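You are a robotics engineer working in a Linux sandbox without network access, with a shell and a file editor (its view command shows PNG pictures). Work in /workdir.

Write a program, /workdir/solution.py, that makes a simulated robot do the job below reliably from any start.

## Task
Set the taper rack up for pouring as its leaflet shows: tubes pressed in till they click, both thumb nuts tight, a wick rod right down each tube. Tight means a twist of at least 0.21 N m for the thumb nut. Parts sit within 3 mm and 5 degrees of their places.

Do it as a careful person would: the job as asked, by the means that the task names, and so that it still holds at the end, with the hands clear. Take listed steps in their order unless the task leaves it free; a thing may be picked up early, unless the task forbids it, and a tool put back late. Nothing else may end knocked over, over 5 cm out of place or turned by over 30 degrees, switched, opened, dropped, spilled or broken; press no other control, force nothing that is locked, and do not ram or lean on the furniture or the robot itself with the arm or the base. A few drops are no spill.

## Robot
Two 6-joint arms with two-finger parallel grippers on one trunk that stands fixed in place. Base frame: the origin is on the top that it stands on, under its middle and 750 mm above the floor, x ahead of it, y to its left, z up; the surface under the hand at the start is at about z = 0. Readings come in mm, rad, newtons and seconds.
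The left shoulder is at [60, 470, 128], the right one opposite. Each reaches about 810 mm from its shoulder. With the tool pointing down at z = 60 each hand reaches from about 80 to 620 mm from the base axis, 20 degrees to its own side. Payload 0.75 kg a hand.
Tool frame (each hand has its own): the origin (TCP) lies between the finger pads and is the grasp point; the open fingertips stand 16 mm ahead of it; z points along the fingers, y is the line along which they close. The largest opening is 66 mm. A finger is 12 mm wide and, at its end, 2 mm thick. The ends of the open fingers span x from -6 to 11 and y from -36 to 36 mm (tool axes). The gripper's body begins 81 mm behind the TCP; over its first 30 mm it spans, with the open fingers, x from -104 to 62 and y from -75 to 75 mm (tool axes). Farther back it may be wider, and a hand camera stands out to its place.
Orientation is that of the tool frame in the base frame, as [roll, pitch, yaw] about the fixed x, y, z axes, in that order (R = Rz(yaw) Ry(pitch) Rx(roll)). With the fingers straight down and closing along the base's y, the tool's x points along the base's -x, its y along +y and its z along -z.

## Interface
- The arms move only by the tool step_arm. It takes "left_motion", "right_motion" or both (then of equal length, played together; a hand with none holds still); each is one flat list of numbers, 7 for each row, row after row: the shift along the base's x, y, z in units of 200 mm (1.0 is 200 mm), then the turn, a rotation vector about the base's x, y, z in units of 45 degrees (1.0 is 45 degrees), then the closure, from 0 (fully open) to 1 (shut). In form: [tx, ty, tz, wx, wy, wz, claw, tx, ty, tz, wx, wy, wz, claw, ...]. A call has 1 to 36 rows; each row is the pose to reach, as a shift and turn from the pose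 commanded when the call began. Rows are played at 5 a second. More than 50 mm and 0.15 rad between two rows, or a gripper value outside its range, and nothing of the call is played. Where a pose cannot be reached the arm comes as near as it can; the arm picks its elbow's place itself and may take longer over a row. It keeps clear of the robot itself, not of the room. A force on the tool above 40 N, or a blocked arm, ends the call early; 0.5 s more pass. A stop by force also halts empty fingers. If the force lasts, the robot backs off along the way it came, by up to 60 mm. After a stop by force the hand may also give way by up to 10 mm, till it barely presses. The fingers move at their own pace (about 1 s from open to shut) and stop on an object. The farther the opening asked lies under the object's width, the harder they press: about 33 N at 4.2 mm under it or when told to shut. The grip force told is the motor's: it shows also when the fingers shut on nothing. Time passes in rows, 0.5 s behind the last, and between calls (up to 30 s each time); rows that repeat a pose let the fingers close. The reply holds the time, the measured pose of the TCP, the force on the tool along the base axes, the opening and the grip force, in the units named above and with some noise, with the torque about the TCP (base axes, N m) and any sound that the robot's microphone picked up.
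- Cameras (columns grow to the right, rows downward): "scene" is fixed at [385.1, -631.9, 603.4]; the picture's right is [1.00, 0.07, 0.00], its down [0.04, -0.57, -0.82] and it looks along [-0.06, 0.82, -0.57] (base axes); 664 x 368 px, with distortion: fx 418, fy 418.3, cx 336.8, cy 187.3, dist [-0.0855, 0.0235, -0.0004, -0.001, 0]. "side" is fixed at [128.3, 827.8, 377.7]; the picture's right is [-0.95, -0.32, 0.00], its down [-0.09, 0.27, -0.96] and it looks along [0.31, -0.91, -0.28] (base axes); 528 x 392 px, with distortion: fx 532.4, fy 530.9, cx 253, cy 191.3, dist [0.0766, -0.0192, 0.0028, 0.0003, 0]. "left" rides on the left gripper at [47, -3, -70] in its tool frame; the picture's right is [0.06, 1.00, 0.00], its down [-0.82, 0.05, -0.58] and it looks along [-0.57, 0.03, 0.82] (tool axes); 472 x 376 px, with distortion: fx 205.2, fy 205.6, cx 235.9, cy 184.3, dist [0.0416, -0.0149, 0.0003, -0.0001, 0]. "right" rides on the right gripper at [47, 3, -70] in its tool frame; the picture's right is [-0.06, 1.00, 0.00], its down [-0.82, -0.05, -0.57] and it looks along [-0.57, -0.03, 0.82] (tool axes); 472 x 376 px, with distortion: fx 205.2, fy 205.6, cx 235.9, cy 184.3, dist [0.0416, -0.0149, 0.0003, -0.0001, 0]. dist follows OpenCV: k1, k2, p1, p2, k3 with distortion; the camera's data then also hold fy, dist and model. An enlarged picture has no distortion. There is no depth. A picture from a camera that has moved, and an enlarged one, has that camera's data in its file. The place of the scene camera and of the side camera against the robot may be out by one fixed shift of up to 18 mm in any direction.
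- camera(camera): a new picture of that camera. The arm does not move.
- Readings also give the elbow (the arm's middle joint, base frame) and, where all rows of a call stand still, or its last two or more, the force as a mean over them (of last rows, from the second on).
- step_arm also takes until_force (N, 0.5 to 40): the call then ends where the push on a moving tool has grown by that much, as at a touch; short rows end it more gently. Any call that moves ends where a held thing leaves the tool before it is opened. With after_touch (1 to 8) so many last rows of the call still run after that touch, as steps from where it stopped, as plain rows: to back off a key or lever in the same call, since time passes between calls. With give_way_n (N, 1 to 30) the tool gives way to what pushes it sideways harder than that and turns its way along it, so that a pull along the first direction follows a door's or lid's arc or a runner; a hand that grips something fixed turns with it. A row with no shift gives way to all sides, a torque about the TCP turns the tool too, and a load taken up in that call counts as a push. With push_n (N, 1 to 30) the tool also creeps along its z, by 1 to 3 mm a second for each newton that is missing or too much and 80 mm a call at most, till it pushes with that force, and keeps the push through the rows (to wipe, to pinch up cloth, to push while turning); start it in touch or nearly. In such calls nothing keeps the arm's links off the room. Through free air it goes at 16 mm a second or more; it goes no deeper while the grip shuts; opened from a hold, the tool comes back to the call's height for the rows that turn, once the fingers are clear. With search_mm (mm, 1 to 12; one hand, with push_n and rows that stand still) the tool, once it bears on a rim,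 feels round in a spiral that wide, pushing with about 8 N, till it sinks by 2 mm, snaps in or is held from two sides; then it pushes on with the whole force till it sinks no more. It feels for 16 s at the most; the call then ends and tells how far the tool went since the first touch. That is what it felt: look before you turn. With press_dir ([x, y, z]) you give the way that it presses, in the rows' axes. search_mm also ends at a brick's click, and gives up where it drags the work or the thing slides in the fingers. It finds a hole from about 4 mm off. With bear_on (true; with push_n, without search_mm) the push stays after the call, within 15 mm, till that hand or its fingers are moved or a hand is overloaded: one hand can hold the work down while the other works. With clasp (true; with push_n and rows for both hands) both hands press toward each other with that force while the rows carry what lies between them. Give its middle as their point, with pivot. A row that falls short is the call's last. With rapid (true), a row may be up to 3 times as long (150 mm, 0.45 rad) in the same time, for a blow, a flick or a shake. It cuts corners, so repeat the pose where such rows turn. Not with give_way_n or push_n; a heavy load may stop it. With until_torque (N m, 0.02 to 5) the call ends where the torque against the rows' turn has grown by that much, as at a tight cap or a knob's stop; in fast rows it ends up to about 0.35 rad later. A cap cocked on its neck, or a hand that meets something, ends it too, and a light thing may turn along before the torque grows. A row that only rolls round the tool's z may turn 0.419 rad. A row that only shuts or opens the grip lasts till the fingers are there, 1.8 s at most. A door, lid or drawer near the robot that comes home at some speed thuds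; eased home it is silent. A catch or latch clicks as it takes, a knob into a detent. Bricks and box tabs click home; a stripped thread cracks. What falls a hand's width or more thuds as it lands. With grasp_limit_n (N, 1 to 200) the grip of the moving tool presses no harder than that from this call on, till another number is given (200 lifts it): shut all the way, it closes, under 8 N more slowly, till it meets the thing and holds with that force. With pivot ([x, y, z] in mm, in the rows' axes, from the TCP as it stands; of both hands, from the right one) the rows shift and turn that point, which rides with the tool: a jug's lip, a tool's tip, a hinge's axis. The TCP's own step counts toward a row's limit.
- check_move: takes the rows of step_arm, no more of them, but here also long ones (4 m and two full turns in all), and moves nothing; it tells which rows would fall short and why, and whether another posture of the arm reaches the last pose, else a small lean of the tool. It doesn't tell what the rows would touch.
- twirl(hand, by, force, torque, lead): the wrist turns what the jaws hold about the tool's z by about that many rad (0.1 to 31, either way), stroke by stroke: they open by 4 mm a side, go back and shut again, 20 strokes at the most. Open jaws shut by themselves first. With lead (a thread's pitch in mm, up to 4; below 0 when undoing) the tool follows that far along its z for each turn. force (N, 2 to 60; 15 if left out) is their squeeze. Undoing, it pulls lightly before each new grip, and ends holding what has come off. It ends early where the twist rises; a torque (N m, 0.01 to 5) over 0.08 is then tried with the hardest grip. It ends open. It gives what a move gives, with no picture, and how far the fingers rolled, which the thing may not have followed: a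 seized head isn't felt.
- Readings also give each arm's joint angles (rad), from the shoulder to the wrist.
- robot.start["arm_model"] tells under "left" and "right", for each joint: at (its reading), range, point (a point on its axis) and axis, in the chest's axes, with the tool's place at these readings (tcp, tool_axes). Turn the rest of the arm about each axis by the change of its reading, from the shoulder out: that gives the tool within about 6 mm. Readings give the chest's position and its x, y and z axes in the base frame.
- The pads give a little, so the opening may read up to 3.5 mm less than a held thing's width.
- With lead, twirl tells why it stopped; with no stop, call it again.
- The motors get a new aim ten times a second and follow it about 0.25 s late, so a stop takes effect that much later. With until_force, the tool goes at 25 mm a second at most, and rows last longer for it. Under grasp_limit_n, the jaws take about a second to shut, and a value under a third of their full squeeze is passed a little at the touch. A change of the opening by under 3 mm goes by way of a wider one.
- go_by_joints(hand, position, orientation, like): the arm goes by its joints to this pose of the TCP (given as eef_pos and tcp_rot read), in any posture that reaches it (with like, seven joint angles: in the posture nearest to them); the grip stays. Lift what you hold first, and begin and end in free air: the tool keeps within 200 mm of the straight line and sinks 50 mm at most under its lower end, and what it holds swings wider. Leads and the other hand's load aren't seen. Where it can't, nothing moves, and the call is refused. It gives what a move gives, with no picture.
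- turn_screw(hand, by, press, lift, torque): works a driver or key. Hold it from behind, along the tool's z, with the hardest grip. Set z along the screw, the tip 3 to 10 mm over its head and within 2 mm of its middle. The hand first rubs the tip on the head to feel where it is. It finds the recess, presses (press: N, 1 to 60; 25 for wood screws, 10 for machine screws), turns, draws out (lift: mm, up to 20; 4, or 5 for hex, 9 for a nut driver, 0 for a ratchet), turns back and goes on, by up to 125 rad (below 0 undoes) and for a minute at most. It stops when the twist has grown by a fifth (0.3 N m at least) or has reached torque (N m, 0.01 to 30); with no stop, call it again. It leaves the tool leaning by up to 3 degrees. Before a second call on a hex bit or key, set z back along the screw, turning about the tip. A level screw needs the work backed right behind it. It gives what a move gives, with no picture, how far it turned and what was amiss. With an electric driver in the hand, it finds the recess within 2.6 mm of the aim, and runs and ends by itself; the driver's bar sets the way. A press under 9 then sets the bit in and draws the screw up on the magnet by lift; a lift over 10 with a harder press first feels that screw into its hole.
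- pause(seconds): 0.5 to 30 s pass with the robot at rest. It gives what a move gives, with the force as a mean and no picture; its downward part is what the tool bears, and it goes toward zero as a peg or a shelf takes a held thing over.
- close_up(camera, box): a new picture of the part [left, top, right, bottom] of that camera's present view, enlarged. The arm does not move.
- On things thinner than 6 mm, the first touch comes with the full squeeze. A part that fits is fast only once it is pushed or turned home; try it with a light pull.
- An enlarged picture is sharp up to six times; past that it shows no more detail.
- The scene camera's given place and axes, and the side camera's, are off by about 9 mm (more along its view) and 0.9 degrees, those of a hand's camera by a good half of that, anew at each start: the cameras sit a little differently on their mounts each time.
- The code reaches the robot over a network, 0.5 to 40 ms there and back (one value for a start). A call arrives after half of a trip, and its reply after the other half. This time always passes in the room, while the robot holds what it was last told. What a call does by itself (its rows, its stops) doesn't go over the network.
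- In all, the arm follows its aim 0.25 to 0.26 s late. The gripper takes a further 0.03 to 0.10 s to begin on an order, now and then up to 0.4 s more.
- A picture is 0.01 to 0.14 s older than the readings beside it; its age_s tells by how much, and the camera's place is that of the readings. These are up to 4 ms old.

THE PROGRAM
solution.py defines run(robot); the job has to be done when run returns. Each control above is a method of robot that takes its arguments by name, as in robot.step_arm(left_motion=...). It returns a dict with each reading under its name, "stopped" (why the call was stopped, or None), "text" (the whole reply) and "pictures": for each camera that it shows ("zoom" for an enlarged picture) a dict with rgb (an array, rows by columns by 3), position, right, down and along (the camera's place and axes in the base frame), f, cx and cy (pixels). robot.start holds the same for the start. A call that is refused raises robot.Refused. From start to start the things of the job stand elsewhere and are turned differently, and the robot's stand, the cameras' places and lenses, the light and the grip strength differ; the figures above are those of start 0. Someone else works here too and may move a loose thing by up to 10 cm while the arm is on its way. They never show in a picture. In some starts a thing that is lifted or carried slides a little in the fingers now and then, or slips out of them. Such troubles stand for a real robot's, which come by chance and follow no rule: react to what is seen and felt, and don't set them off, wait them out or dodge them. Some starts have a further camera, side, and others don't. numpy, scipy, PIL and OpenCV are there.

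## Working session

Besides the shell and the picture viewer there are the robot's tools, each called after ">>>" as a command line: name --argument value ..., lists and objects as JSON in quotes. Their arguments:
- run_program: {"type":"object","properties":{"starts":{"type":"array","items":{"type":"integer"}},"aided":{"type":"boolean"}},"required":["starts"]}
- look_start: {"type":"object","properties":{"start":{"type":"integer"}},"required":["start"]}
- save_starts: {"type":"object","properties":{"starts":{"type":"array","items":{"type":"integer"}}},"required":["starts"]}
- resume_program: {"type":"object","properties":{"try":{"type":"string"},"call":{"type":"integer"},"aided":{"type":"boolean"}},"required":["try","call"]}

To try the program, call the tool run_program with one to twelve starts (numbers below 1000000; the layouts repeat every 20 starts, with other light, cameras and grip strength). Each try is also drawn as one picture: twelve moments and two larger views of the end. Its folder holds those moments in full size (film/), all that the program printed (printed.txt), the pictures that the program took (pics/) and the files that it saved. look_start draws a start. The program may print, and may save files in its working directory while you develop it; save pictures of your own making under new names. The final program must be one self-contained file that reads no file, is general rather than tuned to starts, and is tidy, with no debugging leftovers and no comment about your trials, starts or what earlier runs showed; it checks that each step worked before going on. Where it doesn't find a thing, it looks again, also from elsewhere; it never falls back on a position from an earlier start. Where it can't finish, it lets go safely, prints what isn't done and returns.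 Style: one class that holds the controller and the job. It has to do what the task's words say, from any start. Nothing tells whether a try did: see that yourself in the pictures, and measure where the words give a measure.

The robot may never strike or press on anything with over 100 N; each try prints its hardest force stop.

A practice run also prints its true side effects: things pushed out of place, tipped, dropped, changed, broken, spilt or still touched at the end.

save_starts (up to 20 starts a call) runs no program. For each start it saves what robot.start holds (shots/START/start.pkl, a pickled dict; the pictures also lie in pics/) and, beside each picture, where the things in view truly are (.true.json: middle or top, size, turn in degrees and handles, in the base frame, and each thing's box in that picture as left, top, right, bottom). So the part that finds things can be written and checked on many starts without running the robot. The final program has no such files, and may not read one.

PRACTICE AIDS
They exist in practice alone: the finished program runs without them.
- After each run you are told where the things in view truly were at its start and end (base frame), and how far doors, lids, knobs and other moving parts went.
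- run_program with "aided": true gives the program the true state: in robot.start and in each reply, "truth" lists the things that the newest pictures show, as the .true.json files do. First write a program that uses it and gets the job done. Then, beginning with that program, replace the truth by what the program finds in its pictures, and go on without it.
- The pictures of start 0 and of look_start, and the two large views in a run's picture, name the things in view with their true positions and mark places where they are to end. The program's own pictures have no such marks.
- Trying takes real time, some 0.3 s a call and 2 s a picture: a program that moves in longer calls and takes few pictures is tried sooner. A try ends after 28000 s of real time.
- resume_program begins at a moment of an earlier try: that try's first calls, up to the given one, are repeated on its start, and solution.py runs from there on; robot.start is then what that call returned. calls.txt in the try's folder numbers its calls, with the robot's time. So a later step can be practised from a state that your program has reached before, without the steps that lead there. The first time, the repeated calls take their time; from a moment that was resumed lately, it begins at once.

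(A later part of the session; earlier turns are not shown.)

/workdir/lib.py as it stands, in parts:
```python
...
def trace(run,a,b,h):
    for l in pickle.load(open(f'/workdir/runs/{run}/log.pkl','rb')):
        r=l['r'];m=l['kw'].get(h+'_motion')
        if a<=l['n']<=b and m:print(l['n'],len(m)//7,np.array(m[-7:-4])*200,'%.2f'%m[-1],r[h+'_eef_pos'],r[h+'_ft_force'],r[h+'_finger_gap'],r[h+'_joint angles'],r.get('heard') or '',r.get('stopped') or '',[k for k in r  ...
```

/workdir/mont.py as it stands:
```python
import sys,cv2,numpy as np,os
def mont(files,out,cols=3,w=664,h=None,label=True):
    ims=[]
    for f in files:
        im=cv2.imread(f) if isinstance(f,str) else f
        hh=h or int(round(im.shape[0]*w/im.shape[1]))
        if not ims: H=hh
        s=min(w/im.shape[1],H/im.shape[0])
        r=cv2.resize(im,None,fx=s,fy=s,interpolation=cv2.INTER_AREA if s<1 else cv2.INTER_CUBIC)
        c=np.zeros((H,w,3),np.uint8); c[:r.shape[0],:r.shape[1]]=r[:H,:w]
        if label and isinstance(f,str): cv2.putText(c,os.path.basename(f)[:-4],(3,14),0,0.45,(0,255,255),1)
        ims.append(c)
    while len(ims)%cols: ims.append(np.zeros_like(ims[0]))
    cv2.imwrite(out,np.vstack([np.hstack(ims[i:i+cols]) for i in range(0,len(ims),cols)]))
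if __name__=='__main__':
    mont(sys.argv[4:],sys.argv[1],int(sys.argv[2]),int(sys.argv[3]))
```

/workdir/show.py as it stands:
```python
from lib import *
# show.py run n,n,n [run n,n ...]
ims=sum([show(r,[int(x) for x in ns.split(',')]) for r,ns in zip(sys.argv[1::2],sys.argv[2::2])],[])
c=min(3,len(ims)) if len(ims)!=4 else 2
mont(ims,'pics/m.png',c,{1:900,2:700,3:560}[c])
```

>>> run_program --starts '[0,7]' --aided true

```text
start 0: the program ran to its end; ended at 867 s after 460 calls; force stops 0; side effects: none; picture: runs/017_start0/film.png
truly, at the start (base frame, mm): rack base middle [428.0, 67.0, 59.0], turned -95.0 degrees; wick rod middle [450.0, -219.0, 71.0], turned 111.0 degrees; wick rod middle [430.0, -167.0, 71.0], turned 111.0 degrees; wick rod middle [379.0, -185.0, 71.0], turned 111.0 degrees; wick rod middle [398.0, -238.0, 71.0], turned 111.0 degrees; pouring trough middle [145.0, 189.0, 10.0], turned 70.0 degrees; mould tube middle [478.0, 301.0, 59.0], turned 106.0 degrees; mould tube middle [463.0, 355.0, 59.0], turned 106.0 degrees; mould tube middle [409.0, 340.0, 59.0], turned 106.0 degrees; mould tube middle [424.0, 286.0, 59.0], turned 106.0 degrees; thumb nut middle [318.0, 288.0, 8.0], turned 50.0 degrees; thumb nut middle [286.0, 17.0, 8.0], turned 78.0 degrees; tube block middle [444.0, 321.0, 11.0], turned -74.0 degrees; rod block middle [415.0, -202.0, 20.0], turned -69.0 degrees; taper rack leaflet middle [630.0, 198.0, 133.0], turned -87.0 degrees; lantern post middle [410.0, -380.0, 69.0], turned -90.0 degrees
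truly, at the end (base frame, mm): rack base middle [411.0, 69.0, 59.0], turned -86.0 degrees; wick rod middle [412.0, 49.0, 75.0], turned 132.0 degrees; wick rod middle [415.0, 10.0, 75.0], turned 114.0 degrees; wick rod middle [409.0, 90.0, 75.0], turned 96.0 degrees; wick rod middle [406.0, 129.0, 75.0], turned 113.0 degrees; pouring trough middle [411.0, 69.0, 108.0], turned 94.0 degrees; mould tube middle [406.0, 129.0, 57.0], turned 62.0 degrees; mould tube middle [409.0, 89.0, 57.0], turned 74.0 degrees; mould tube middle [415.0, 9.0, 57.0], turned 74.0 degrees; mould tube middle [412.0, 49.0, 57.0], turned 83.0 degrees; thumb nut middle [403.0, 184.0, 114.0], turned -175.0 degrees; thumb nut middle [419.0, -45.0, 114.0], turned -25.0 degrees; lantern post middle [410.0, -380.0, 69.0], turned -90.0 degrees; lantern post middle [410.0, -440.0, 69.0], turned -90.0 degrees; lantern roof middle [295.0, -420.0, 32.0], turned -85.0 degrees; lantern post middle [470.0, -380.0, 69.0], turned -90.0 degrees
ok | wall 1462 | latched | 3 | twist 0.31 | twist 0.31

start 7: the program ran to its end; ended at 854 s after 456 calls; force stops 0; side effects: none; picture: runs/017_start7/film.png
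truly, at the start (base frame, mm): rack base middle [418.0, 62.0, 59.0], turned -109.0 degrees; wick rod middle [469.0, -185.0, 71.0], turned 86.0 degrees; wick rod middle [473.0, -130.0, 71.0], turned 86.0 degrees; wick rod middle [419.0, -124.0, 71.0], turned 86.0 degrees; wick rod middle [413.0, -180.0, 71.0], turned 86.0 degrees; pouring trough middle [223.0, 63.0, 10.0], turned -88.0 degrees; mould tube middle [432.0, 304.0, 59.0], turned 127.0 degrees; mould tube middle [399.0, 348.0, 59.0], turned 127.0 degrees; mould tube middle [354.0, 315.0, 59.0], turned 127.0 degrees; mould tube middle [388.0, 270.0, 59.0], turned 127.0 degrees; thumb nut middle [138.0, 166.0, 8.0], turned -159.0 degrees; thumb nut middle [295.0, -62.0, 8.0], turned 121.0 degrees; rod block middle [444.0, -155.0, 20.0], turned -94.0 degrees; tube block middle [393.0, 309.0, 11.0], turned -53.0 degrees; taper rack leaflet middle [647.0, 87.0, 133.0], turned -90.0 degrees; lantern post middle [410.0, -380.0, 69.0], turned -90.0 degrees
truly, at the end (base frame, mm): rack base middle [413.0, 63.0, 59.0], turned -109.0 degrees; wick rod middle [420.0, 81.0, 75.0], turned 158.0 degrees; wick rod middle [394.0, 5.0, 75.0], turned 85.0 degrees; wick rod middle [407.0, 43.0, 75.0], turned 48.0 degrees; wick rod middle [433.0, 119.0, 75.0], turned 123.0 degrees; pouring trough middle [413.0, 62.0, 108.0], turned -109.0 degrees; mould tube middle [432.0, 120.0, 57.0], turned 65.0 degrees; mould tube middle [407.0, 44.0, 57.0], turned 74.0 degrees; mould tube middle [394.0, 6.0, 57.0], turned 99.0 degrees; mould tube middle [419.0, 82.0, 57.0], turned 62.0 degrees; thumb nut middle [450.0, 172.0, 114.0], turned -139.0 degrees; thumb nut middle [376.0, -46.0, 114.0], turned 23.0 degrees; lantern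 post middle [410.0, -380.0, 69.0], turned -90.0 degrees; lantern post middle [410.0, -440.0, 69.0], turned -90.0 degrees; lantern roof middle [295.0, -420.0, 32.0], turned -85.0 degrees; lantern post middle [470.0, -380.0, 69.0], turned -90.0 degrees
ok | wall 1451 | latched | 4 | twist 0.325 | twist 0.31
```

```bash
cd /workdir; cat > rd.sh <<'E'
#!/bin/bash
# rd.sh run from_pattern to_pattern
sed -n "/$2/,/${3:-ZZZZ}/p" /workdir/runs/$1/out.txt | cut -c1-${W:-170}
E
chmod +x rd.sh; for s in 0 7; do ./rd.sh 017_start$s '= slide_rack' '= set_tube' | grep -v -e 'TRUE [wmtplp]' -e 'TRUE ro' | head -24; done; grep -h -e HEARD -e '=====' runs/017_start0/out.txt | grep -v 'HEARD None' | cut -c1-150
```

```text
#32 t56 ===== slide_rack ()
#35 t60 locate left rack True 0.92 [424.1   66.33  85.51] moved [ 0.07  0.03  0.38 -0.61  0.67  0.21]
#39 t70   spot 0.93 [-0.21 -0.    0.01 -0.13 -0.68  0.38]
#40 t73   settle 1 [-0.46  0.43  0.62] stretch 551 tilt 0
#42 t77   grasp miss [ 0.15 -0.   -0.16  0.25  0.18 -0.22] held [-12.46  -0.04  20.26]
      TRUE rack base [415.0, 69.0, 59.0] -88.0 0 [0.0, 118.0]
      TRUE rack base [413.0, 69.0, 59.0] -87.0 0 [0.0, 118.0]
#45 t84   lift 45 [ -0.45   0.72  -1.69 -22.37 -20.63  48.5 ] gap 66.2 grip 0.0 F [ 0.7 -1.6 -2.7]
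#49 t90 locate left rack True 0.92 [408.75  68.77  93.57] moved [ 0.05  0.04 -3.86  2.65  4.08  0.03]
#52 t92 locate left rack True 0.93 [408.67  68.83  93.51] moved [-0.1   0.03 -0.08 -0.05 -0.31  0.37]
#56 t100   spot 0.93 [-0.15 -0.08  0.09 -0.28 -0.37  0.1 ]
#57 t104   settle 1 [-0.29 -0.35 -0.49] stretch 538 tilt 0
#59 t107   grasp miss [-0.14  0.05 -0.13  0.54 -0.13 -0.18] held [-12.14   0.38  20.47]
      TRUE rack base [412.0, 69.0, 59.0] -87.0 0 [0.0, 118.0]
      TRUE rack base [411.0, 69.0, 59.0] -86.0 0 [0.0, 118.0]
#62 t113   lift 45 [ -0.69   0.49  -2.15 -20.17 -19.95  49.2 ] gap 66.2 grip 0.0 F [ 1.4 -2.  -1.6]
#66 t119 locate left rack True 0.93 [407.22  69.18  94.69] moved [-0.03  0.01 -2.74  2.93  3.    0.11]
#66 t119 ===== set_tube (-60,)
#34 t64 ===== slide_rack ()
#37 t68 locate left rack True 0.88 [423.38  64.87  70.11] moved [-0.09  0.12  0.32  1.59  0.87  0.4 ]
#41 t77   spot 0.91 [-0.26 -0.02  0.04 -0.13  0.12  0.14]
#42 t81   settle 1 [-0.14  0.07 -1.3 ] stretch 554 tilt 0
#44 t84   grasp miss [ 0.38 -0.23  0.07  0.37  1.77  0.19] held [-14.15   0.14  20.74]
      TRUE rack base [416.0, 62.0, 59.0] -109.0 0 [0.0, 118.0]
#45 t86    step_arm STOP stopped in row 5 (left hand): until_force HEARD None
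      TRUE rack base [417.0, 62.0, 59.0] -109.0 0 [0.0, 118.0]
#47 t89   lift 45 [ 0.88  0.75 -0.05  0.95 -1.02 35.09] gap 66.0 grip 0.2 F [ 1.1 -0.6 -2.7]
#51 t96 locate left rack True 0.89 [422.46  65.8   70.66] moved [-0.01  0.11  0.05  0.43  0.15  0.42]
#54 t98 locate left rack True 0.88 [422.4   65.66  70.69] moved [-0.04  0.11  0.03 -0.62 -0.19  0.07]
#58 t107   spot 0.90 [-0.23 -0.18 -0.06  0.14 -0.14 -0.03]
#59 t111   settle 1 [-0.5  -0.66 -0.33] stretch 552 tilt 0
#61 t114   grasp miss [ 0.27 -0.19 -0.3   0.64  1.25  0.08] held [-13.64   0.2   20.99]
      TRUE rack base [415.0, 63.0, 59.0] -108.0 0 [0.0, 118.0]
#62 t116    step_arm STOP stopped in row 5 (left hand): until_force HEARD None
#64 t120   lift 45 [ 0.81  0.9  -0.26  1.16 -1.3  35.09] gap 66.1 grip 0.0 F [ 1.1 -0.6 -1.6]
#68 t126 locate left rack True 0.90 [420.69  66.76  71.61] moved [ 0.08  0.04 -0.1   0.4   0.58  0.07]
#68 t126 ===== set_tube (-60,)
#0 t0 ===== survey ()
#32 t56 ===== slide_rack ()
#66 t119 ===== set_tube (-60,)
#91 t170    step_arm STOP stopped in row 14 (left hand): until_force HEARD snap
#93 t174 ===== set_tube (-20,)
#118 t225    step_arm STOP stopped in row 15 (left hand): until_force HEARD snap
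#120 t228 ===== set_tube (20,)
#144 t275    step_arm STOP stopped in row 16 (left hand): until_force HEARD snap
#146 t278 ===== set_tube (60,)
#170 t325    step_arm STOP stopped in row 16 (left hand): until_force HEARD snap
#172 t330 ===== press_tubes ()
#172 t330 ===== set_trough ()
#200 t388 ===== press_tubes ()
#200 t388 ===== set_nut (115,)
#275 t530 ===== set_nut (-115,)
#349 t671 ===== press_tubes ()
#349 t671 ===== set_rod (60,)
#369 t707    step_arm STOP None HEARD pop
#376 t724 ===== set_rod (20,)
#403 t770 ===== set_rod (-20,)
#430 t816 ===== set_rod (-60,)
```

```bash
cd /workdir; ./rd.sh 017_start0 '= set_rod' | grep -v -e 'TRUE [tlp]' -e 'TRUE ro' -e 'TRUE mo' | head -90
```

```text
#349 t671 ===== set_rod (60,)
#349 t671 CHECKPOINT set_rod60
#353 t681 locate right rod block True 0.95 [ 411.55 -200.22   21.18] moved [ 0.01  0.07 -0.03 -0.09  0.4  -0.28]
#353 t681   spot 0.85 [-0.47 -1.18  0.   -2.12  0.91  0.11]
#353 t681   spot 0.83 [-1.02  0.66 -0.    1.32  1.82  0.04]
#353 t681   spot 0.82 [ 1.   -0.31 -0.   -0.47 -1.97 -0.03]
#353 t681   spot 0.78 [ 1.19 -0.47 -0.   -0.98 -2.42  0.05]
#357 t687   spot 0.67 [-0.24 -0.53  0.    1.94 -2.36  2.39]
#358 t690   settle 1 [ 0.6   0.06 -0.28] stretch 302 tilt 50
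      TRUE wick rod [397.0, -237.0, 71.0] 111.0 2 [8.0, 134.0]
#360 t694   grasp miss [ 0.13  0.44 -0.12  2.16 -2.27  2.86] held [-6.96  0.23 -5.05]
      TRUE wick rod [399.0, -239.0, 118.0] 111.0 2 [55.0, 182.0]
#361 t696   lift 45 [ 0.2  -0.63  0.43  0.55 -0.05 47.76] gap 9.9 grip 33.0 F [ 0.6  0.7 -2.5]
      TRUE wick rod [403.0, -237.0, 218.0] 111.0 2 [155.0, 281.0]
      TRUE wick rod [287.0, -100.0, 222.0] 136.0 2 [159.0, 286.0]
      TRUE wick rod [287.0, -100.0, 223.0] 136.0 2 [159.0, 286.0]
#365 t699 locate right rack True 0.84 [408.02  69.44  93.76] moved [-0.14 -0.16 -0.32  0.58 -1.84  1.98]
#366 t699   load 0.79 [-0.44  0.93 -0.   -0.51  0.14 -0.6 ] tip [89.21 -3.15 77.22]
      TRUE wick rod [407.0, 127.0, 213.0] 136.0 4 [150.0, 277.0]
      TRUE wick rod [408.0, 129.0, 199.0] 136.0 1 [136.0, 262.0]
      TRUE wick rod [406.0, 129.0, 192.0] 136.0 2 [128.0, 255.0]
#369 t707    step_arm STOP None HEARD pop
      TRUE wick rod [407.0, 130.0, 179.0] 136.0 1 [116.0, 243.0]
      TRUE wick rod [406.0, 130.0, 186.0] 136.0 2 [123.0, 249.0]
      TRUE wick rod [406.0, 129.0, 183.0] 136.0 1 [120.0, 246.0]
#372 t714   settle 4 [-0.47 -0.37 -0.12] stretch 590 tilt 49
      TRUE wick rod [405.0, 129.0, 148.0] 136.0 2 [85.0, 212.0]
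      TRUE wick rod [404.0, 127.0, 92.0] 136.0 1 [29.0, 156.0]
      TRUE wick rod [406.0, 129.0, 75.0] 113.0 1 [12.0, 138.0]
#376 t724   lift 45 [ 0.47 -0.33  0.37 -0.88  0.97 55.78] gap 26.1 grip 0.0 F [ 0.3  0.  -1.9]
#376 t724 ===== set_rod (20,)
#376 t724 CHECKPOINT set_rod20
#379 t728 locate right rod block True 0.95 [ 411.72 -200.19   20.89] moved [ 0.    0.07 -0.26 -0.19 -0.08 -0.2 ]
#379 t728   spot 0.22 [ 2.27 -1.92 -0.   -3.33 -3.92  0.04]
#379 t728   spot 0.82 [-0.94  0.69  0.    1.36  1.68  0.07]
#379 t728   spot 0.90 [ 1.01 -0.42 -0.   -0.69 -1.91 -0.03]
#379 t728   spot 0.79 [ 1.22 -0.69 -0.   -1.28 -2.52  0.05]
#383 t733   spot 0.65 [ 0.17  0.11 -0.    0.52 -2.57  1.34]
#386 t740   settle 3 [-0.33  0.55 -1.17] stretch 318 tilt 50
      TRUE wick rod [377.0, -186.0, 73.0] 91.0 1 [10.0, 136.0]
#388 t744   grasp miss [ 0.13  0.18 -0.36  2.14 -3.67  1.74] held [-7.    0.1  -5.08]
      TRUE wick rod [450.0, -219.0, 71.0] 111.0 2 [8.0, 134.0]
      TRUE wick rod [377.0, -187.0, 122.0] 92.0 2 [58.0, 185.0]
#389 t746   lift 45 [ 0.07 -0.45  0.35 -1.45  0.96 48.64] gap 7.6 grip 33.2 F [ 0.7  0.2 -3.6]
      TRUE wick rod [380.0, -186.0, 222.0] 91.0 2 [159.0, 285.0]
      TRUE wick rod [281.0, -139.0, 234.0] 107.0 2 [170.0, 297.0]
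#393 t749 locate right rack True 0.82 [408.66  69.51  93.69] moved [-0.07 -0.05 -0.08  0.32 -1.17  0.66]
#394 t749   load 0.77 [ 0.67 -1.95  0.   -0.57 -0.64  2.08] tip [86.87 -1.82 75.76]
      TRUE wick rod [412.0, 87.0, 201.0] 107.0 1 [137.0, 264.0]
      TRUE wick rod [407.0, 87.0, 206.0] 107.0 1 [143.0, 269.0]
      TRUE wick rod [406.0, 85.0, 185.0] 107.0 0 [122.0, 248.0]
      TRUE wick rod [409.0, 84.0, 182.0] 107.0 0 [119.0, 245.0]
      TRUE wick rod [408.0, 87.0, 182.0] 107.0 0 [119.0, 245.0]
#399 t760   settle 3 [-0.54  0.99 -0.67] stretch 561 tilt 49
      TRUE wick rod [405.0, 86.0, 144.0] 108.0 1 [81.0, 207.0]
      TRUE wick rod [408.0, 84.0, 99.0] 107.0 0 [36.0, 162.0]
      TRUE wick rod [409.0, 90.0, 75.0] 96.0 1 [12.0, 138.0]
#403 t770   lift 45 [ 0.53 -0.33  0.43 -0.91  2.3  52.26] gap 25.8 grip 0.1 F [ 1.5  0.5 -2.8]
#403 t770 ===== set_rod (-20,)
#403 t770 CHECKPOINT set_rod-20
#406 t773 locate right rod block True 0.95 [ 411.8  -200.32   21.05] moved [ 0.    0.1   0.19 -0.47 -0.19  0.05]
#406 t773   spot 0.27 [ 2.1  -2.52 -0.   -4.38 -3.59  0.04]
#406 t773   spot 0.31 [-0.89 -0.28 -0.   -0.44  1.53  0.01]
#406 t773   spot 0.88 [ 1.19 -0.35  0.   -0.48 -2.35 -0.03]
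#406 t773   spot 0.80 [ 1.55 -0.8  -0.   -1.5  -3.08  0.02]
#410 t779   spot 0.75 [-0.15  0.01 -0.   -0.85 -1.44  1.81]
#413 t786   settle 3 [-0.23  0.04  0.37] stretch 363 tilt 45
      TRUE wick rod [450.0, -220.0, 71.0] 111.0 2 [8.0, 134.0]
#415 t789   grasp miss [-0.24  0.02 -0.15  0.03 -2.72  0.38] held [-7.41 -0.22 -7.26]
      TRUE wick rod [450.0, -220.0, 120.0] 111.0 2 [56.0, 183.0]
      TRUE wick rod [431.0, -167.0, 71.0] 111.0 1 [8.0, 134.0]
#416 t791   lift 45 [ 0.47  0.15  0.08 -0.83 -0.12 48.74] gap 10.4 grip 33.2 F [ 0.   0.7 -2.7]
      TRUE wick rod [455.0, -220.0, 220.0] 111.0 2 [156.0, 283.0]
      TRUE wick rod [307.0, -116.0, 227.0] 134.0 2 [164.0, 291.0]
#420 t795 locate right rack True 0.79 [408.15  69.74  93.8 ] moved [-0.03 -0.05  0.13  0.57  0.48  0.05]
#421 t795   load 0.79 [-0.38  0.73  0.   -0.09 -0.12 -0.58] tip [81.61  2.3  82.69]
      TRUE wick rod [417.0, 50.0, 204.0] 134.0 0 [141.0, 267.0]
      TRUE wick rod [414.0, 51.0, 207.0] 134.0 2 [143.0, 270.0]
      TRUE wick rod [414.0, 49.0, 182.0] 134.0 1 [119.0, 245.0]
      TRUE wick rod [415.0, 52.0, 182.0] 134.0 2 [119.0, 246.0]
      TRUE wick rod [414.0, 51.0, 182.0] 134.0 1 [119.0, 246.0]
#426 t806   settle 3 [ 0.07 -0.47 -0.18] stretch 546 tilt 45
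      TRUE wick rod [411.0, 50.0, 141.0] 134.0 1 [78.0, 204.0]
      TRUE wick rod [412.0, 52.0, 101.0] 134.0 1 [38.0, 164.0]
      TRUE wick rod [412.0, 49.0, 75.0] 132.0 0 [12.0, 138.0]
#430 t816   lift 45 [ 0.56 -0.1   0.    0.27 -0.6  50.57] gap 26.5 grip 0.1 F [-0.1  0.6 -2.5]
#430 t816 ===== set_rod (-60,)
#430 t816 CHECKPOINT set_rod-60
#433 t819 locate right rod block True 0.93 [ 412.04 -200.54   20.88] moved [ 0.01  0.05 -0.16 -0.17 -0.32 -0.17]
#433 t819   spot 0.21 [ 1.75 -2.4   0.   -4.22 -3.01  0.01]
```

```bash
cd /workdir; export OMP_NUM_THREADS=1 OPENBLAS_NUM_THREADS=1; python3 -c "
from lib import *
trace('017_start0',354,376,'right');trace('017_start0',380,389,'right');trace('017_start0',41,45,'left');trace('017_start7',43,47,'left')" | cut -c1-170; python3 show.py 017_start0 357,365,366,383,393,394
```

```text
354 12 [-24.96 -31.74 -41.64] 0.61 [392.0, -238.5, 175.5] [2.1, 2.0, 0.2] 26.2 [0.602, -0.26, 0.0, 2.285, 0.059, 0.232, -0.019]   ['truth']
355 2 [  3.1    4.95 -13.71] 0.61 [393.3, -236.5, 165.3] [-0.6, 0.1, 1.4] 26.2 [0.616, -0.232, 0.0, 2.285, -0.038, 0.222, 0.063]   ['truth']
358 8 [ 1.69 -2.2  -6.56] 0.61 [397.1, -237.9, 161.0] [0.9, 0.1, 2.0] 26.2 [0.599, -0.218, 0.0, 2.299, 0.042, 0.18, -0.007]   ['truth']
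359 7 [ -0.49  -0.4  -33.58] 0.61 [396.5, -239.0, 128.6] [1.7, -0.4, 1.3] 26.2 [0.595, -0.154, 0.0, 2.356, 0.22, 0.068, -0.19]   ['truth']
360 2 [0. 0. 0.] 1.00 [396.1, -239.1, 127.8] [0.4, 0.7, 3.0] 9.9 [0.595, -0.154, 0.0, 2.358, 0.197, 0.066, -0.166]   ['truth']
361 8 [ 1.11  1.01 59.88] 1.00 [396.6, -238.8, 175.4] [0.6, 0.7, -2.5] 9.9 [0.592, -0.248, 0.0, 2.271, 0.084, 0.236, -0.059]   ['truth']
362 5 [  0.22   0.45 101.47] 1.00 [400.3, -235.7, 275.1] [0.1, -0.3, -1.8] 9.9 [0.592, -0.326, 0.0, 1.995, 0.04, 0.592, -0.014]   ['truth']
363 8 [-115.2   140.98   -3.2 ] 1.00 [283.0, -97.9, 278.8] [0.7, -0.9, -0.4] 9.9 [1.025, -0.251, 0.0, 1.906, 0.024, 0.623, -0.003]   ['truth']
367 10 [118.03 219.74  -5.89] 1.00 [402.9, 124.6, 268.5] [-3.8, -6.9, -2.2] 9.9 [1.038, 0.653, 0.0, 0.733, 0.04, 0.81, 0.019]   ['truth']
368 2 [  3.52   4.85 -14.65] 1.00 [405.7, 130.0, 254.5] [-4.3, -7.5, -2.7] 9.9 [1.042, 0.759, 0.0, 0.55, 0.026, 0.96, 0.028]   ['truth']
369 8 [-3.75 -4.3   9.37] 1.00 [404.4, 128.3, 247.1] [5.9, 8.2, 1.9] 9.9 [1.04, 0.724, 0.0, 0.641, 0.04, 0.901, 0.024] pop  ['truth']
370 8 [ 1.14  1.58 -9.08] 1.00 [406.0, 130.6, 234.5] [2.5, 6.1, -0.5] 9.9 [1.042, 0.733, 0.0, 0.663, 0.031, 0.876, 0.026]   ['truth']
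371 8 [-0.46 -0.72  3.52] 1.00 [405.3, 129.9, 241.2] [4.6, 8.1, 1.8] 9.9 [1.038, 0.728, 0.0, 0.654, 0.042, 0.883, 0.023]   ['truth']
372 8 [ 0.24 -0.02 -3.18] 1.00 [405.0, 129.7, 237.9] [5.3, 8.8, 1.5] 9.9 [1.04, 0.733, 0.0, 0.649, 0.035, 0.892, 0.024]   ['truth']
373 8 [  0.91  -0.13 -34.63] 1.00 [404.1, 129.1, 203.4] [3.8, 7.8, 0.9] 9.9 [1.04, 0.702, 0.0, 0.824, 0.045, 0.75, 0.016]   ['truth']
374 11 [  2.44   1.32 -79.21] 1.00 [404.0, 127.0, 147.6] [0.8, 0.9, 1.5] 9.9 [1.038, 0.707, 0.0, 0.998, 0.056, 0.574, -0.005]   ['truth']
375 2 [0. 0. 0.] 0.61 [405.3, 126.1, 146.0] [-0.4, -2.0, -0.3] 26.1 [1.038, 0.709, 0.0, 1.0, 0.044, 0.574, 0.01]   ['truth']
376 8 [-0.29 -1.97 79.9 ] 0.61 [404.4, 127.2, 201.8] [0.3, 0.0, -1.9] 26.1 [1.04, 0.689, 0.0, 0.852, 0.04, 0.73, 0.01]   ['truth']
380 12 [-44.1   28.83 -46.63] 0.61 [374.6, -182.7, 175.1] [4.0, 2.9, -0.8] 26.1 [0.74, -0.19, 0.0, 2.22, -0.002, 0.222, 0.033]   ['truth']
381 2 [  6.89   3.02 -10.62] 0.61 [376.8, -181.8, 165.8] [-1.7, -1.4, -0.6] 26.1 [0.738, -0.164, 0.0, 2.217, 0.002, 0.22, 0.037]   ['truth']
384 8 [ -1.95  -3.42 -10.11] 0.61 [379.7, -183.7, 162.3] [-0.7, -0.7, 2.1] 26.1 [0.726, -0.157, 0.0, 2.232, 0.061, 0.183, -0.035]   ['truth']
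385 8 [-1.1  -0.33 -1.23] 0.61 [378.0, -183.0, 162.2] [-0.2, -0.4, 0.9] 26.1 [0.733, -0.159, 0.0, 2.234, 0.017, 0.185, 0.009]   ['truth']
386 8 [ 0.6  -1.03 -1.13] 0.61 [378.3, -183.5, 159.9] [-0.5, -0.8, 1.2] 26.1 [0.728, -0.155, 0.0, 2.232, 0.051, 0.188, -0.021]   ['truth']
387 7 [  0.32  -0.77 -32.86] 0.61 [380.0, -184.9, 128.4] [0.6, 0.3, 2.1] 26.1 [0.724, -0.091, 0.0, 2.292, 0.103, 0.065, -0.073]   ['truth']
388 2 [0. 0. 0.] 1.00 [379.4, -185.8, 127.4] [0.4, 0.6, 1.8] 7.6 [0.724, -0.091, 0.0, 2.295, 0.106, 0.058, -0.073]   ['truth']
389 8 [ 1.1   0.97 61.17] 1.00 [377.9, -184.5, 176.1] [0.7, 0.2, -3.6] 7.6 [0.73, -0.187, 0.0, 2.211, 0.026, 0.232, 0.002]   ['truth']
41 7 [  0.44  -0.45 -34.72] 0.00 [426.8, 76.0, 20.3] [0.2, -1.1, 2.0] 66.0 [0.824, 0.757, 0.0, 1.1, -0.005, 1.279, -0.81]   ['truth']
42 2 [0. 0. 0.] 1.00 [427.7, 76.0, 20.3] [2.2, -1.4, 8.5] 60.0 [0.822, 0.757, 0.0, 1.101, -0.007, 1.274, -0.812]   ['truth']
43 12 [-36.2  -23.95  20.13] 1.00 [412.9, 75.6, 19.5] [11.9, -0.1, -2.7] 60.9 [0.855, 0.726, 0.0, 1.162, -0.038, 1.251, -0.567]   ['truth']
44 2 [0. 0. 0.] 0.00 [411.5, 72.3, 20.2] [13.4, -4.6, -5.9] 66.2 [0.859, 0.724, 0.0, 1.162, -0.033, 1.243, -0.468]   ['truth']
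45 8 [ 1.11 -1.62 48.95] 0.00 [389.0, 51.6, 68.8] [0.7, -1.6, -2.7] 66.2 [0.911, 0.681, 0.0, 1.073, -0.017, 1.377, -0.45]   ['truth']
43 7 [  0.33   0.16 -32.66] 0.00 [421.7, 76.9, 22.9] [0.8, 1.0, 1.6] 66.0 [0.81, 0.749, 0.0, 1.108, 0.045, 1.292, -1.077]   ['truth']
44 2 [0. 0. 0.] 1.00 [421.4, 76.9, 22.7] [2.0, -1.4, 4.4] 60.1 [0.81, 0.749, 0.0, 1.11, 0.045, 1.292, -1.077]   ['truth']
45 13 [-46.52 -11.34  18.99] 1.00 [420.3, 77.6, 22.8] [-0.9, 1.8, -2.9] 60.1 [0.812, 0.738, 0.0, 1.129, 0.045, 1.276, -1.068]  stopped in row 5 (left hand): the force on 
46 2 [0. 0. 0.] 0.00 [420.4, 77.5, 22.9] [-1.9, 2.7, 0.0] 66.0 [0.812, 0.738, 0.0, 1.129, 0.047, 1.276, -1.075]   ['truth']
47 8 [ 1.01 -1.62 48.62] 0.00 [421.2, 76.2, 57.9] [1.1, -0.6, -2.7] 66.0 [0.812, 0.726, 0.0, 1.031, 0.047, 1.405, -1.079]   ['truth']
```

```bash
cd /workdir; ls; wc -l src/*; cat build.sh; cat src/1geo.py
```

```text
E_rack.pkl
E_rods.pkl
E_trough.pkl
E_tubes.pkl
__pycache__
base0.py
build.sh
ck.py
ck_data.py
dev.py
e1.py
f2.py
fing.pkl
geo.py
k2.py
kin.py
last.py
lay.py
lib.py
m3.py
meas.py
mont.py
ns.py
ns2.py
old
pics
rd.sh
reach.py
runs
shots
show.py
solution.py
src
start0
summ.py
t1.py
t2.py
t3.py
t4.py
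t5.py
t6.py
vis.py
x_a.py
x_settle.py
x_tube.py
  172 src/1geo.py
  222 src/2vis.py
  111 src/3shapes.py
   60 src/4find.py
  387 src/5job.py
  210 src/6steps.py
  199 src/7more.py
   38 src/7zrun.py
   77 src/8dev.py
    4 src/9run.py
 1480 total
#!/bin/bash
# usage: build.sh [experiment.py]
cd /workdir
if [ -n "$1" ]; then cat src/[1-7]*.py src/8dev.py "$@" > solution.py; else cat src/[1-7]*.py src/9run.py > solution.py; fi
python3 -m py_compile solution.py && wc -l solution.py
"""Sets up the taper rack: tubes, pouring trough, thumb nuts and wick rods, by hand camera and touch."""
from types import SimpleNamespace

import cv2
import numpy as np
from scipy.spatial.transform import Rotation

UP = np.array([0.0, 0.0, 1.0])
DEG = np.pi / 180


# Rigid poses are 4 x 4 matrices in mm; a twist is a rotation vector followed by a shift.

def turn(vector):
    return cv2.Rodrigues(np.array(vector, float))[0]


def turn_of(matrix):
    return Rotation.from_matrix(matrix).as_rotvec()


def pose(place=(0, 0, 0), axes=np.eye(3)):
    out = np.eye(4)
    out[:3, :3], out[:3, 3] = axes, place
    return out


def pose_of(place, axes):
    """A pose from a place and three rounded axis directions."""
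    return pose(place, turn(turn_of(np.array(axes, float).T)))


def flat(x, y, yaw=0.0, z=0.0):
    return pose((x, y, z), turn(UP * yaw))


def inv(a):
    return pose(-a[:3, :3].T @ a[:3, 3], a[:3, :3].T)


def carry(a, points):
    return np.asarray(points, float) @ a[:3, :3].T + a[:3, 3]


def twisted(twist):
    return pose(twist[3:], turn(twist[:3]))


def twist_of(a):
    return np.r_[turn_of(a[:3, :3]), a[:3, 3]]


def apart(a, b):
    """The turn and shift, in base axes, that bring pose a to pose b."""
    return np.r_[turn_of(b[:3, :3] @ a[:3, :3].T), b[:3, 3] - a[:3, 3]]


def nudged(a, twist):
    return pose(a[:3, 3] + twist[3:], turn(twist[:3]) @ a[:3, :3])


def raised(a, height):
    return pose(UP * height) @ a


def adjoint(a):
    out = np.kron(np.eye(2), a[:3, :3])
    out[3:, :3] = np.cross(a[:3, 3], a[:3, :3].T).T
    return out


def spread(angles, shifts):
    """Covariance of a twist from standard deviations in degrees and mm."""
    return np.diag(np.r_[np.ones(3) * angles * DEG, np.ones(3) * shifts] ** 2)


def unit(v):
    return v / (np.linalg.norm(v, axis=-1, keepdims=True) + 1e-12)


def wrap(angle, period=2 * np.pi):
    return (angle + period / 2) % period - period / 2


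def heading(v):
    return np.arctan2(v[1], v[0])


def tool_axes(azimuth, tilt=0.0):
    """Fingers down, leaning by tilt toward the azimuth, closing along a level line."""
    return turn(UP * azimuth) @ turn([0, -tilt, 0]) @ np.diag([-1.0, 1.0, -1.0])


# The arm: its joints, and how the true joint angles differ from the read ones.

JOINTS = [0, 1, 3, 4, 5, 6]
FLAW_SPREAD = np.array([0.4, 1.2, 2.0, 2.5, 2.5, 1.5, 0.7, 2.0, 1.5, 1.5]) * DEG


def arm_of(start, hand):
    model, chest = start['arm_model'][hand], pose_of(start['chest position'], start['chest axes'])
    points = carry(chest, model['point'])[JOINTS]
    return SimpleNamespace(hand=hand, rest=np.array(model['at'])[JOINTS], limits=np.array(model['range'])[JOINTS],
                           points=points, shoulder=points[1], tool=chest @ pose_of(model['tcp'], model['tool_axes']),
                           axes=unit(np.array(model['axis'])[JOINTS] @ chest[:3, :3].T))


def forward(arm, angles):
    """The tool's pose and, in columns, the turn and shift that each joint gives it."""
    link, axes, points = np.eye(4), [], []
    for point, axis, change in zip(arm.points, arm.axes, angles - arm.rest):
        axes.append(link[:3, :3] @ axis)
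        points.append(carry(link, point))
        swing = turn(axis * change)
        link = link @ pose(point - swing @ point, swing)
    tool = link @ arm.tool
    return tool, np.c_[axes, np.cross(axes, tool[:3, 3] - points)].T


def flaw_effects(jacobian):
    """Joint errors per flaw: an offset for each joint, and a sag under the arm's weight for four."""
    return np.c_[np.eye(6), np.diag(jacobian[5] / 500)[:, 1:5]]


def dead_band(jacobian):
    """How far friction leaves each joint behind its command; the shoulder's grows with the arm's overhang."""
    return np.array([2.2, 0.032 * abs(jacobian[5, 1]), 6.5, 3.3, 3.5, 1.0]) * 1e-3


def solve(arm, goal, angles):
    """Joint angles for a tool pose, and by how much they miss it."""
    scale = np.array([200, 200, 200, 1, 1, 1])
    for _ in range(40):
        tool, jacobian = forward(arm, angles)
        miss, jacobian = apart(tool, goal) * scale, jacobian * scale[:, None]
        step = np.linalg.solve(jacobian.T @ jacobian + 50 * np.eye(6), jacobian.T @ miss)
        if np.abs(step).max() < 2e-5:
            break
        angles = np.clip(angles + step * min(1, 0.4 / np.abs(step).max()), *(arm.limits + (0.1, -0.1)).T)
    return angles, np.abs(miss).max()


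def stretch(arm, goal):
    """Distance from the shoulder to the wrist for a tool pose."""
    return np.linalg.norm(goal[:3, 3] - 200 * goal[:3, 2] - arm.shoulder)


def bearing(arm, point):
    return heading(point - arm.shoulder)


def reach(arm, points):
    """Level distance from the shoulder to each point."""
    return np.linalg.norm(np.asarray(points)[..., :2] - arm.shoulder[:2], axis=-1)


def leaned(arm, goal, point=(0, 0, 0), most=585):
    """The pose, leaning toward the shoulder about a point of the tool as far as the arm's length requires."""
    pivot = pose(carry(goal, point))
    axis = turn(UP * bearing(arm, pivot[:3, 3])) @ (0, -1, 0)
    for angle in np.arange(0, 60) * DEG:
        there = pivot @ pose(axes=turn(axis * angle)) @ inv(pivot) @ goal
        if stretch(arm, there) < most:
            break
    return there


def posture(arm, goal):
    """Elbow-up joint angles for a tool pose, and by how much they miss it."""
    toward, sense = bearing(arm, goal[:3, 3] - 200 * goal[:3, 2]), np.sign(arm.axes[0, 2])
    roll = wrap(heading(goal[:3, 1]) - np.pi / 2 - toward)
    return solve(arm, goal, np.array([toward * sense, 0.2, 1.4, 0, 1.4, -roll * sense]))
```

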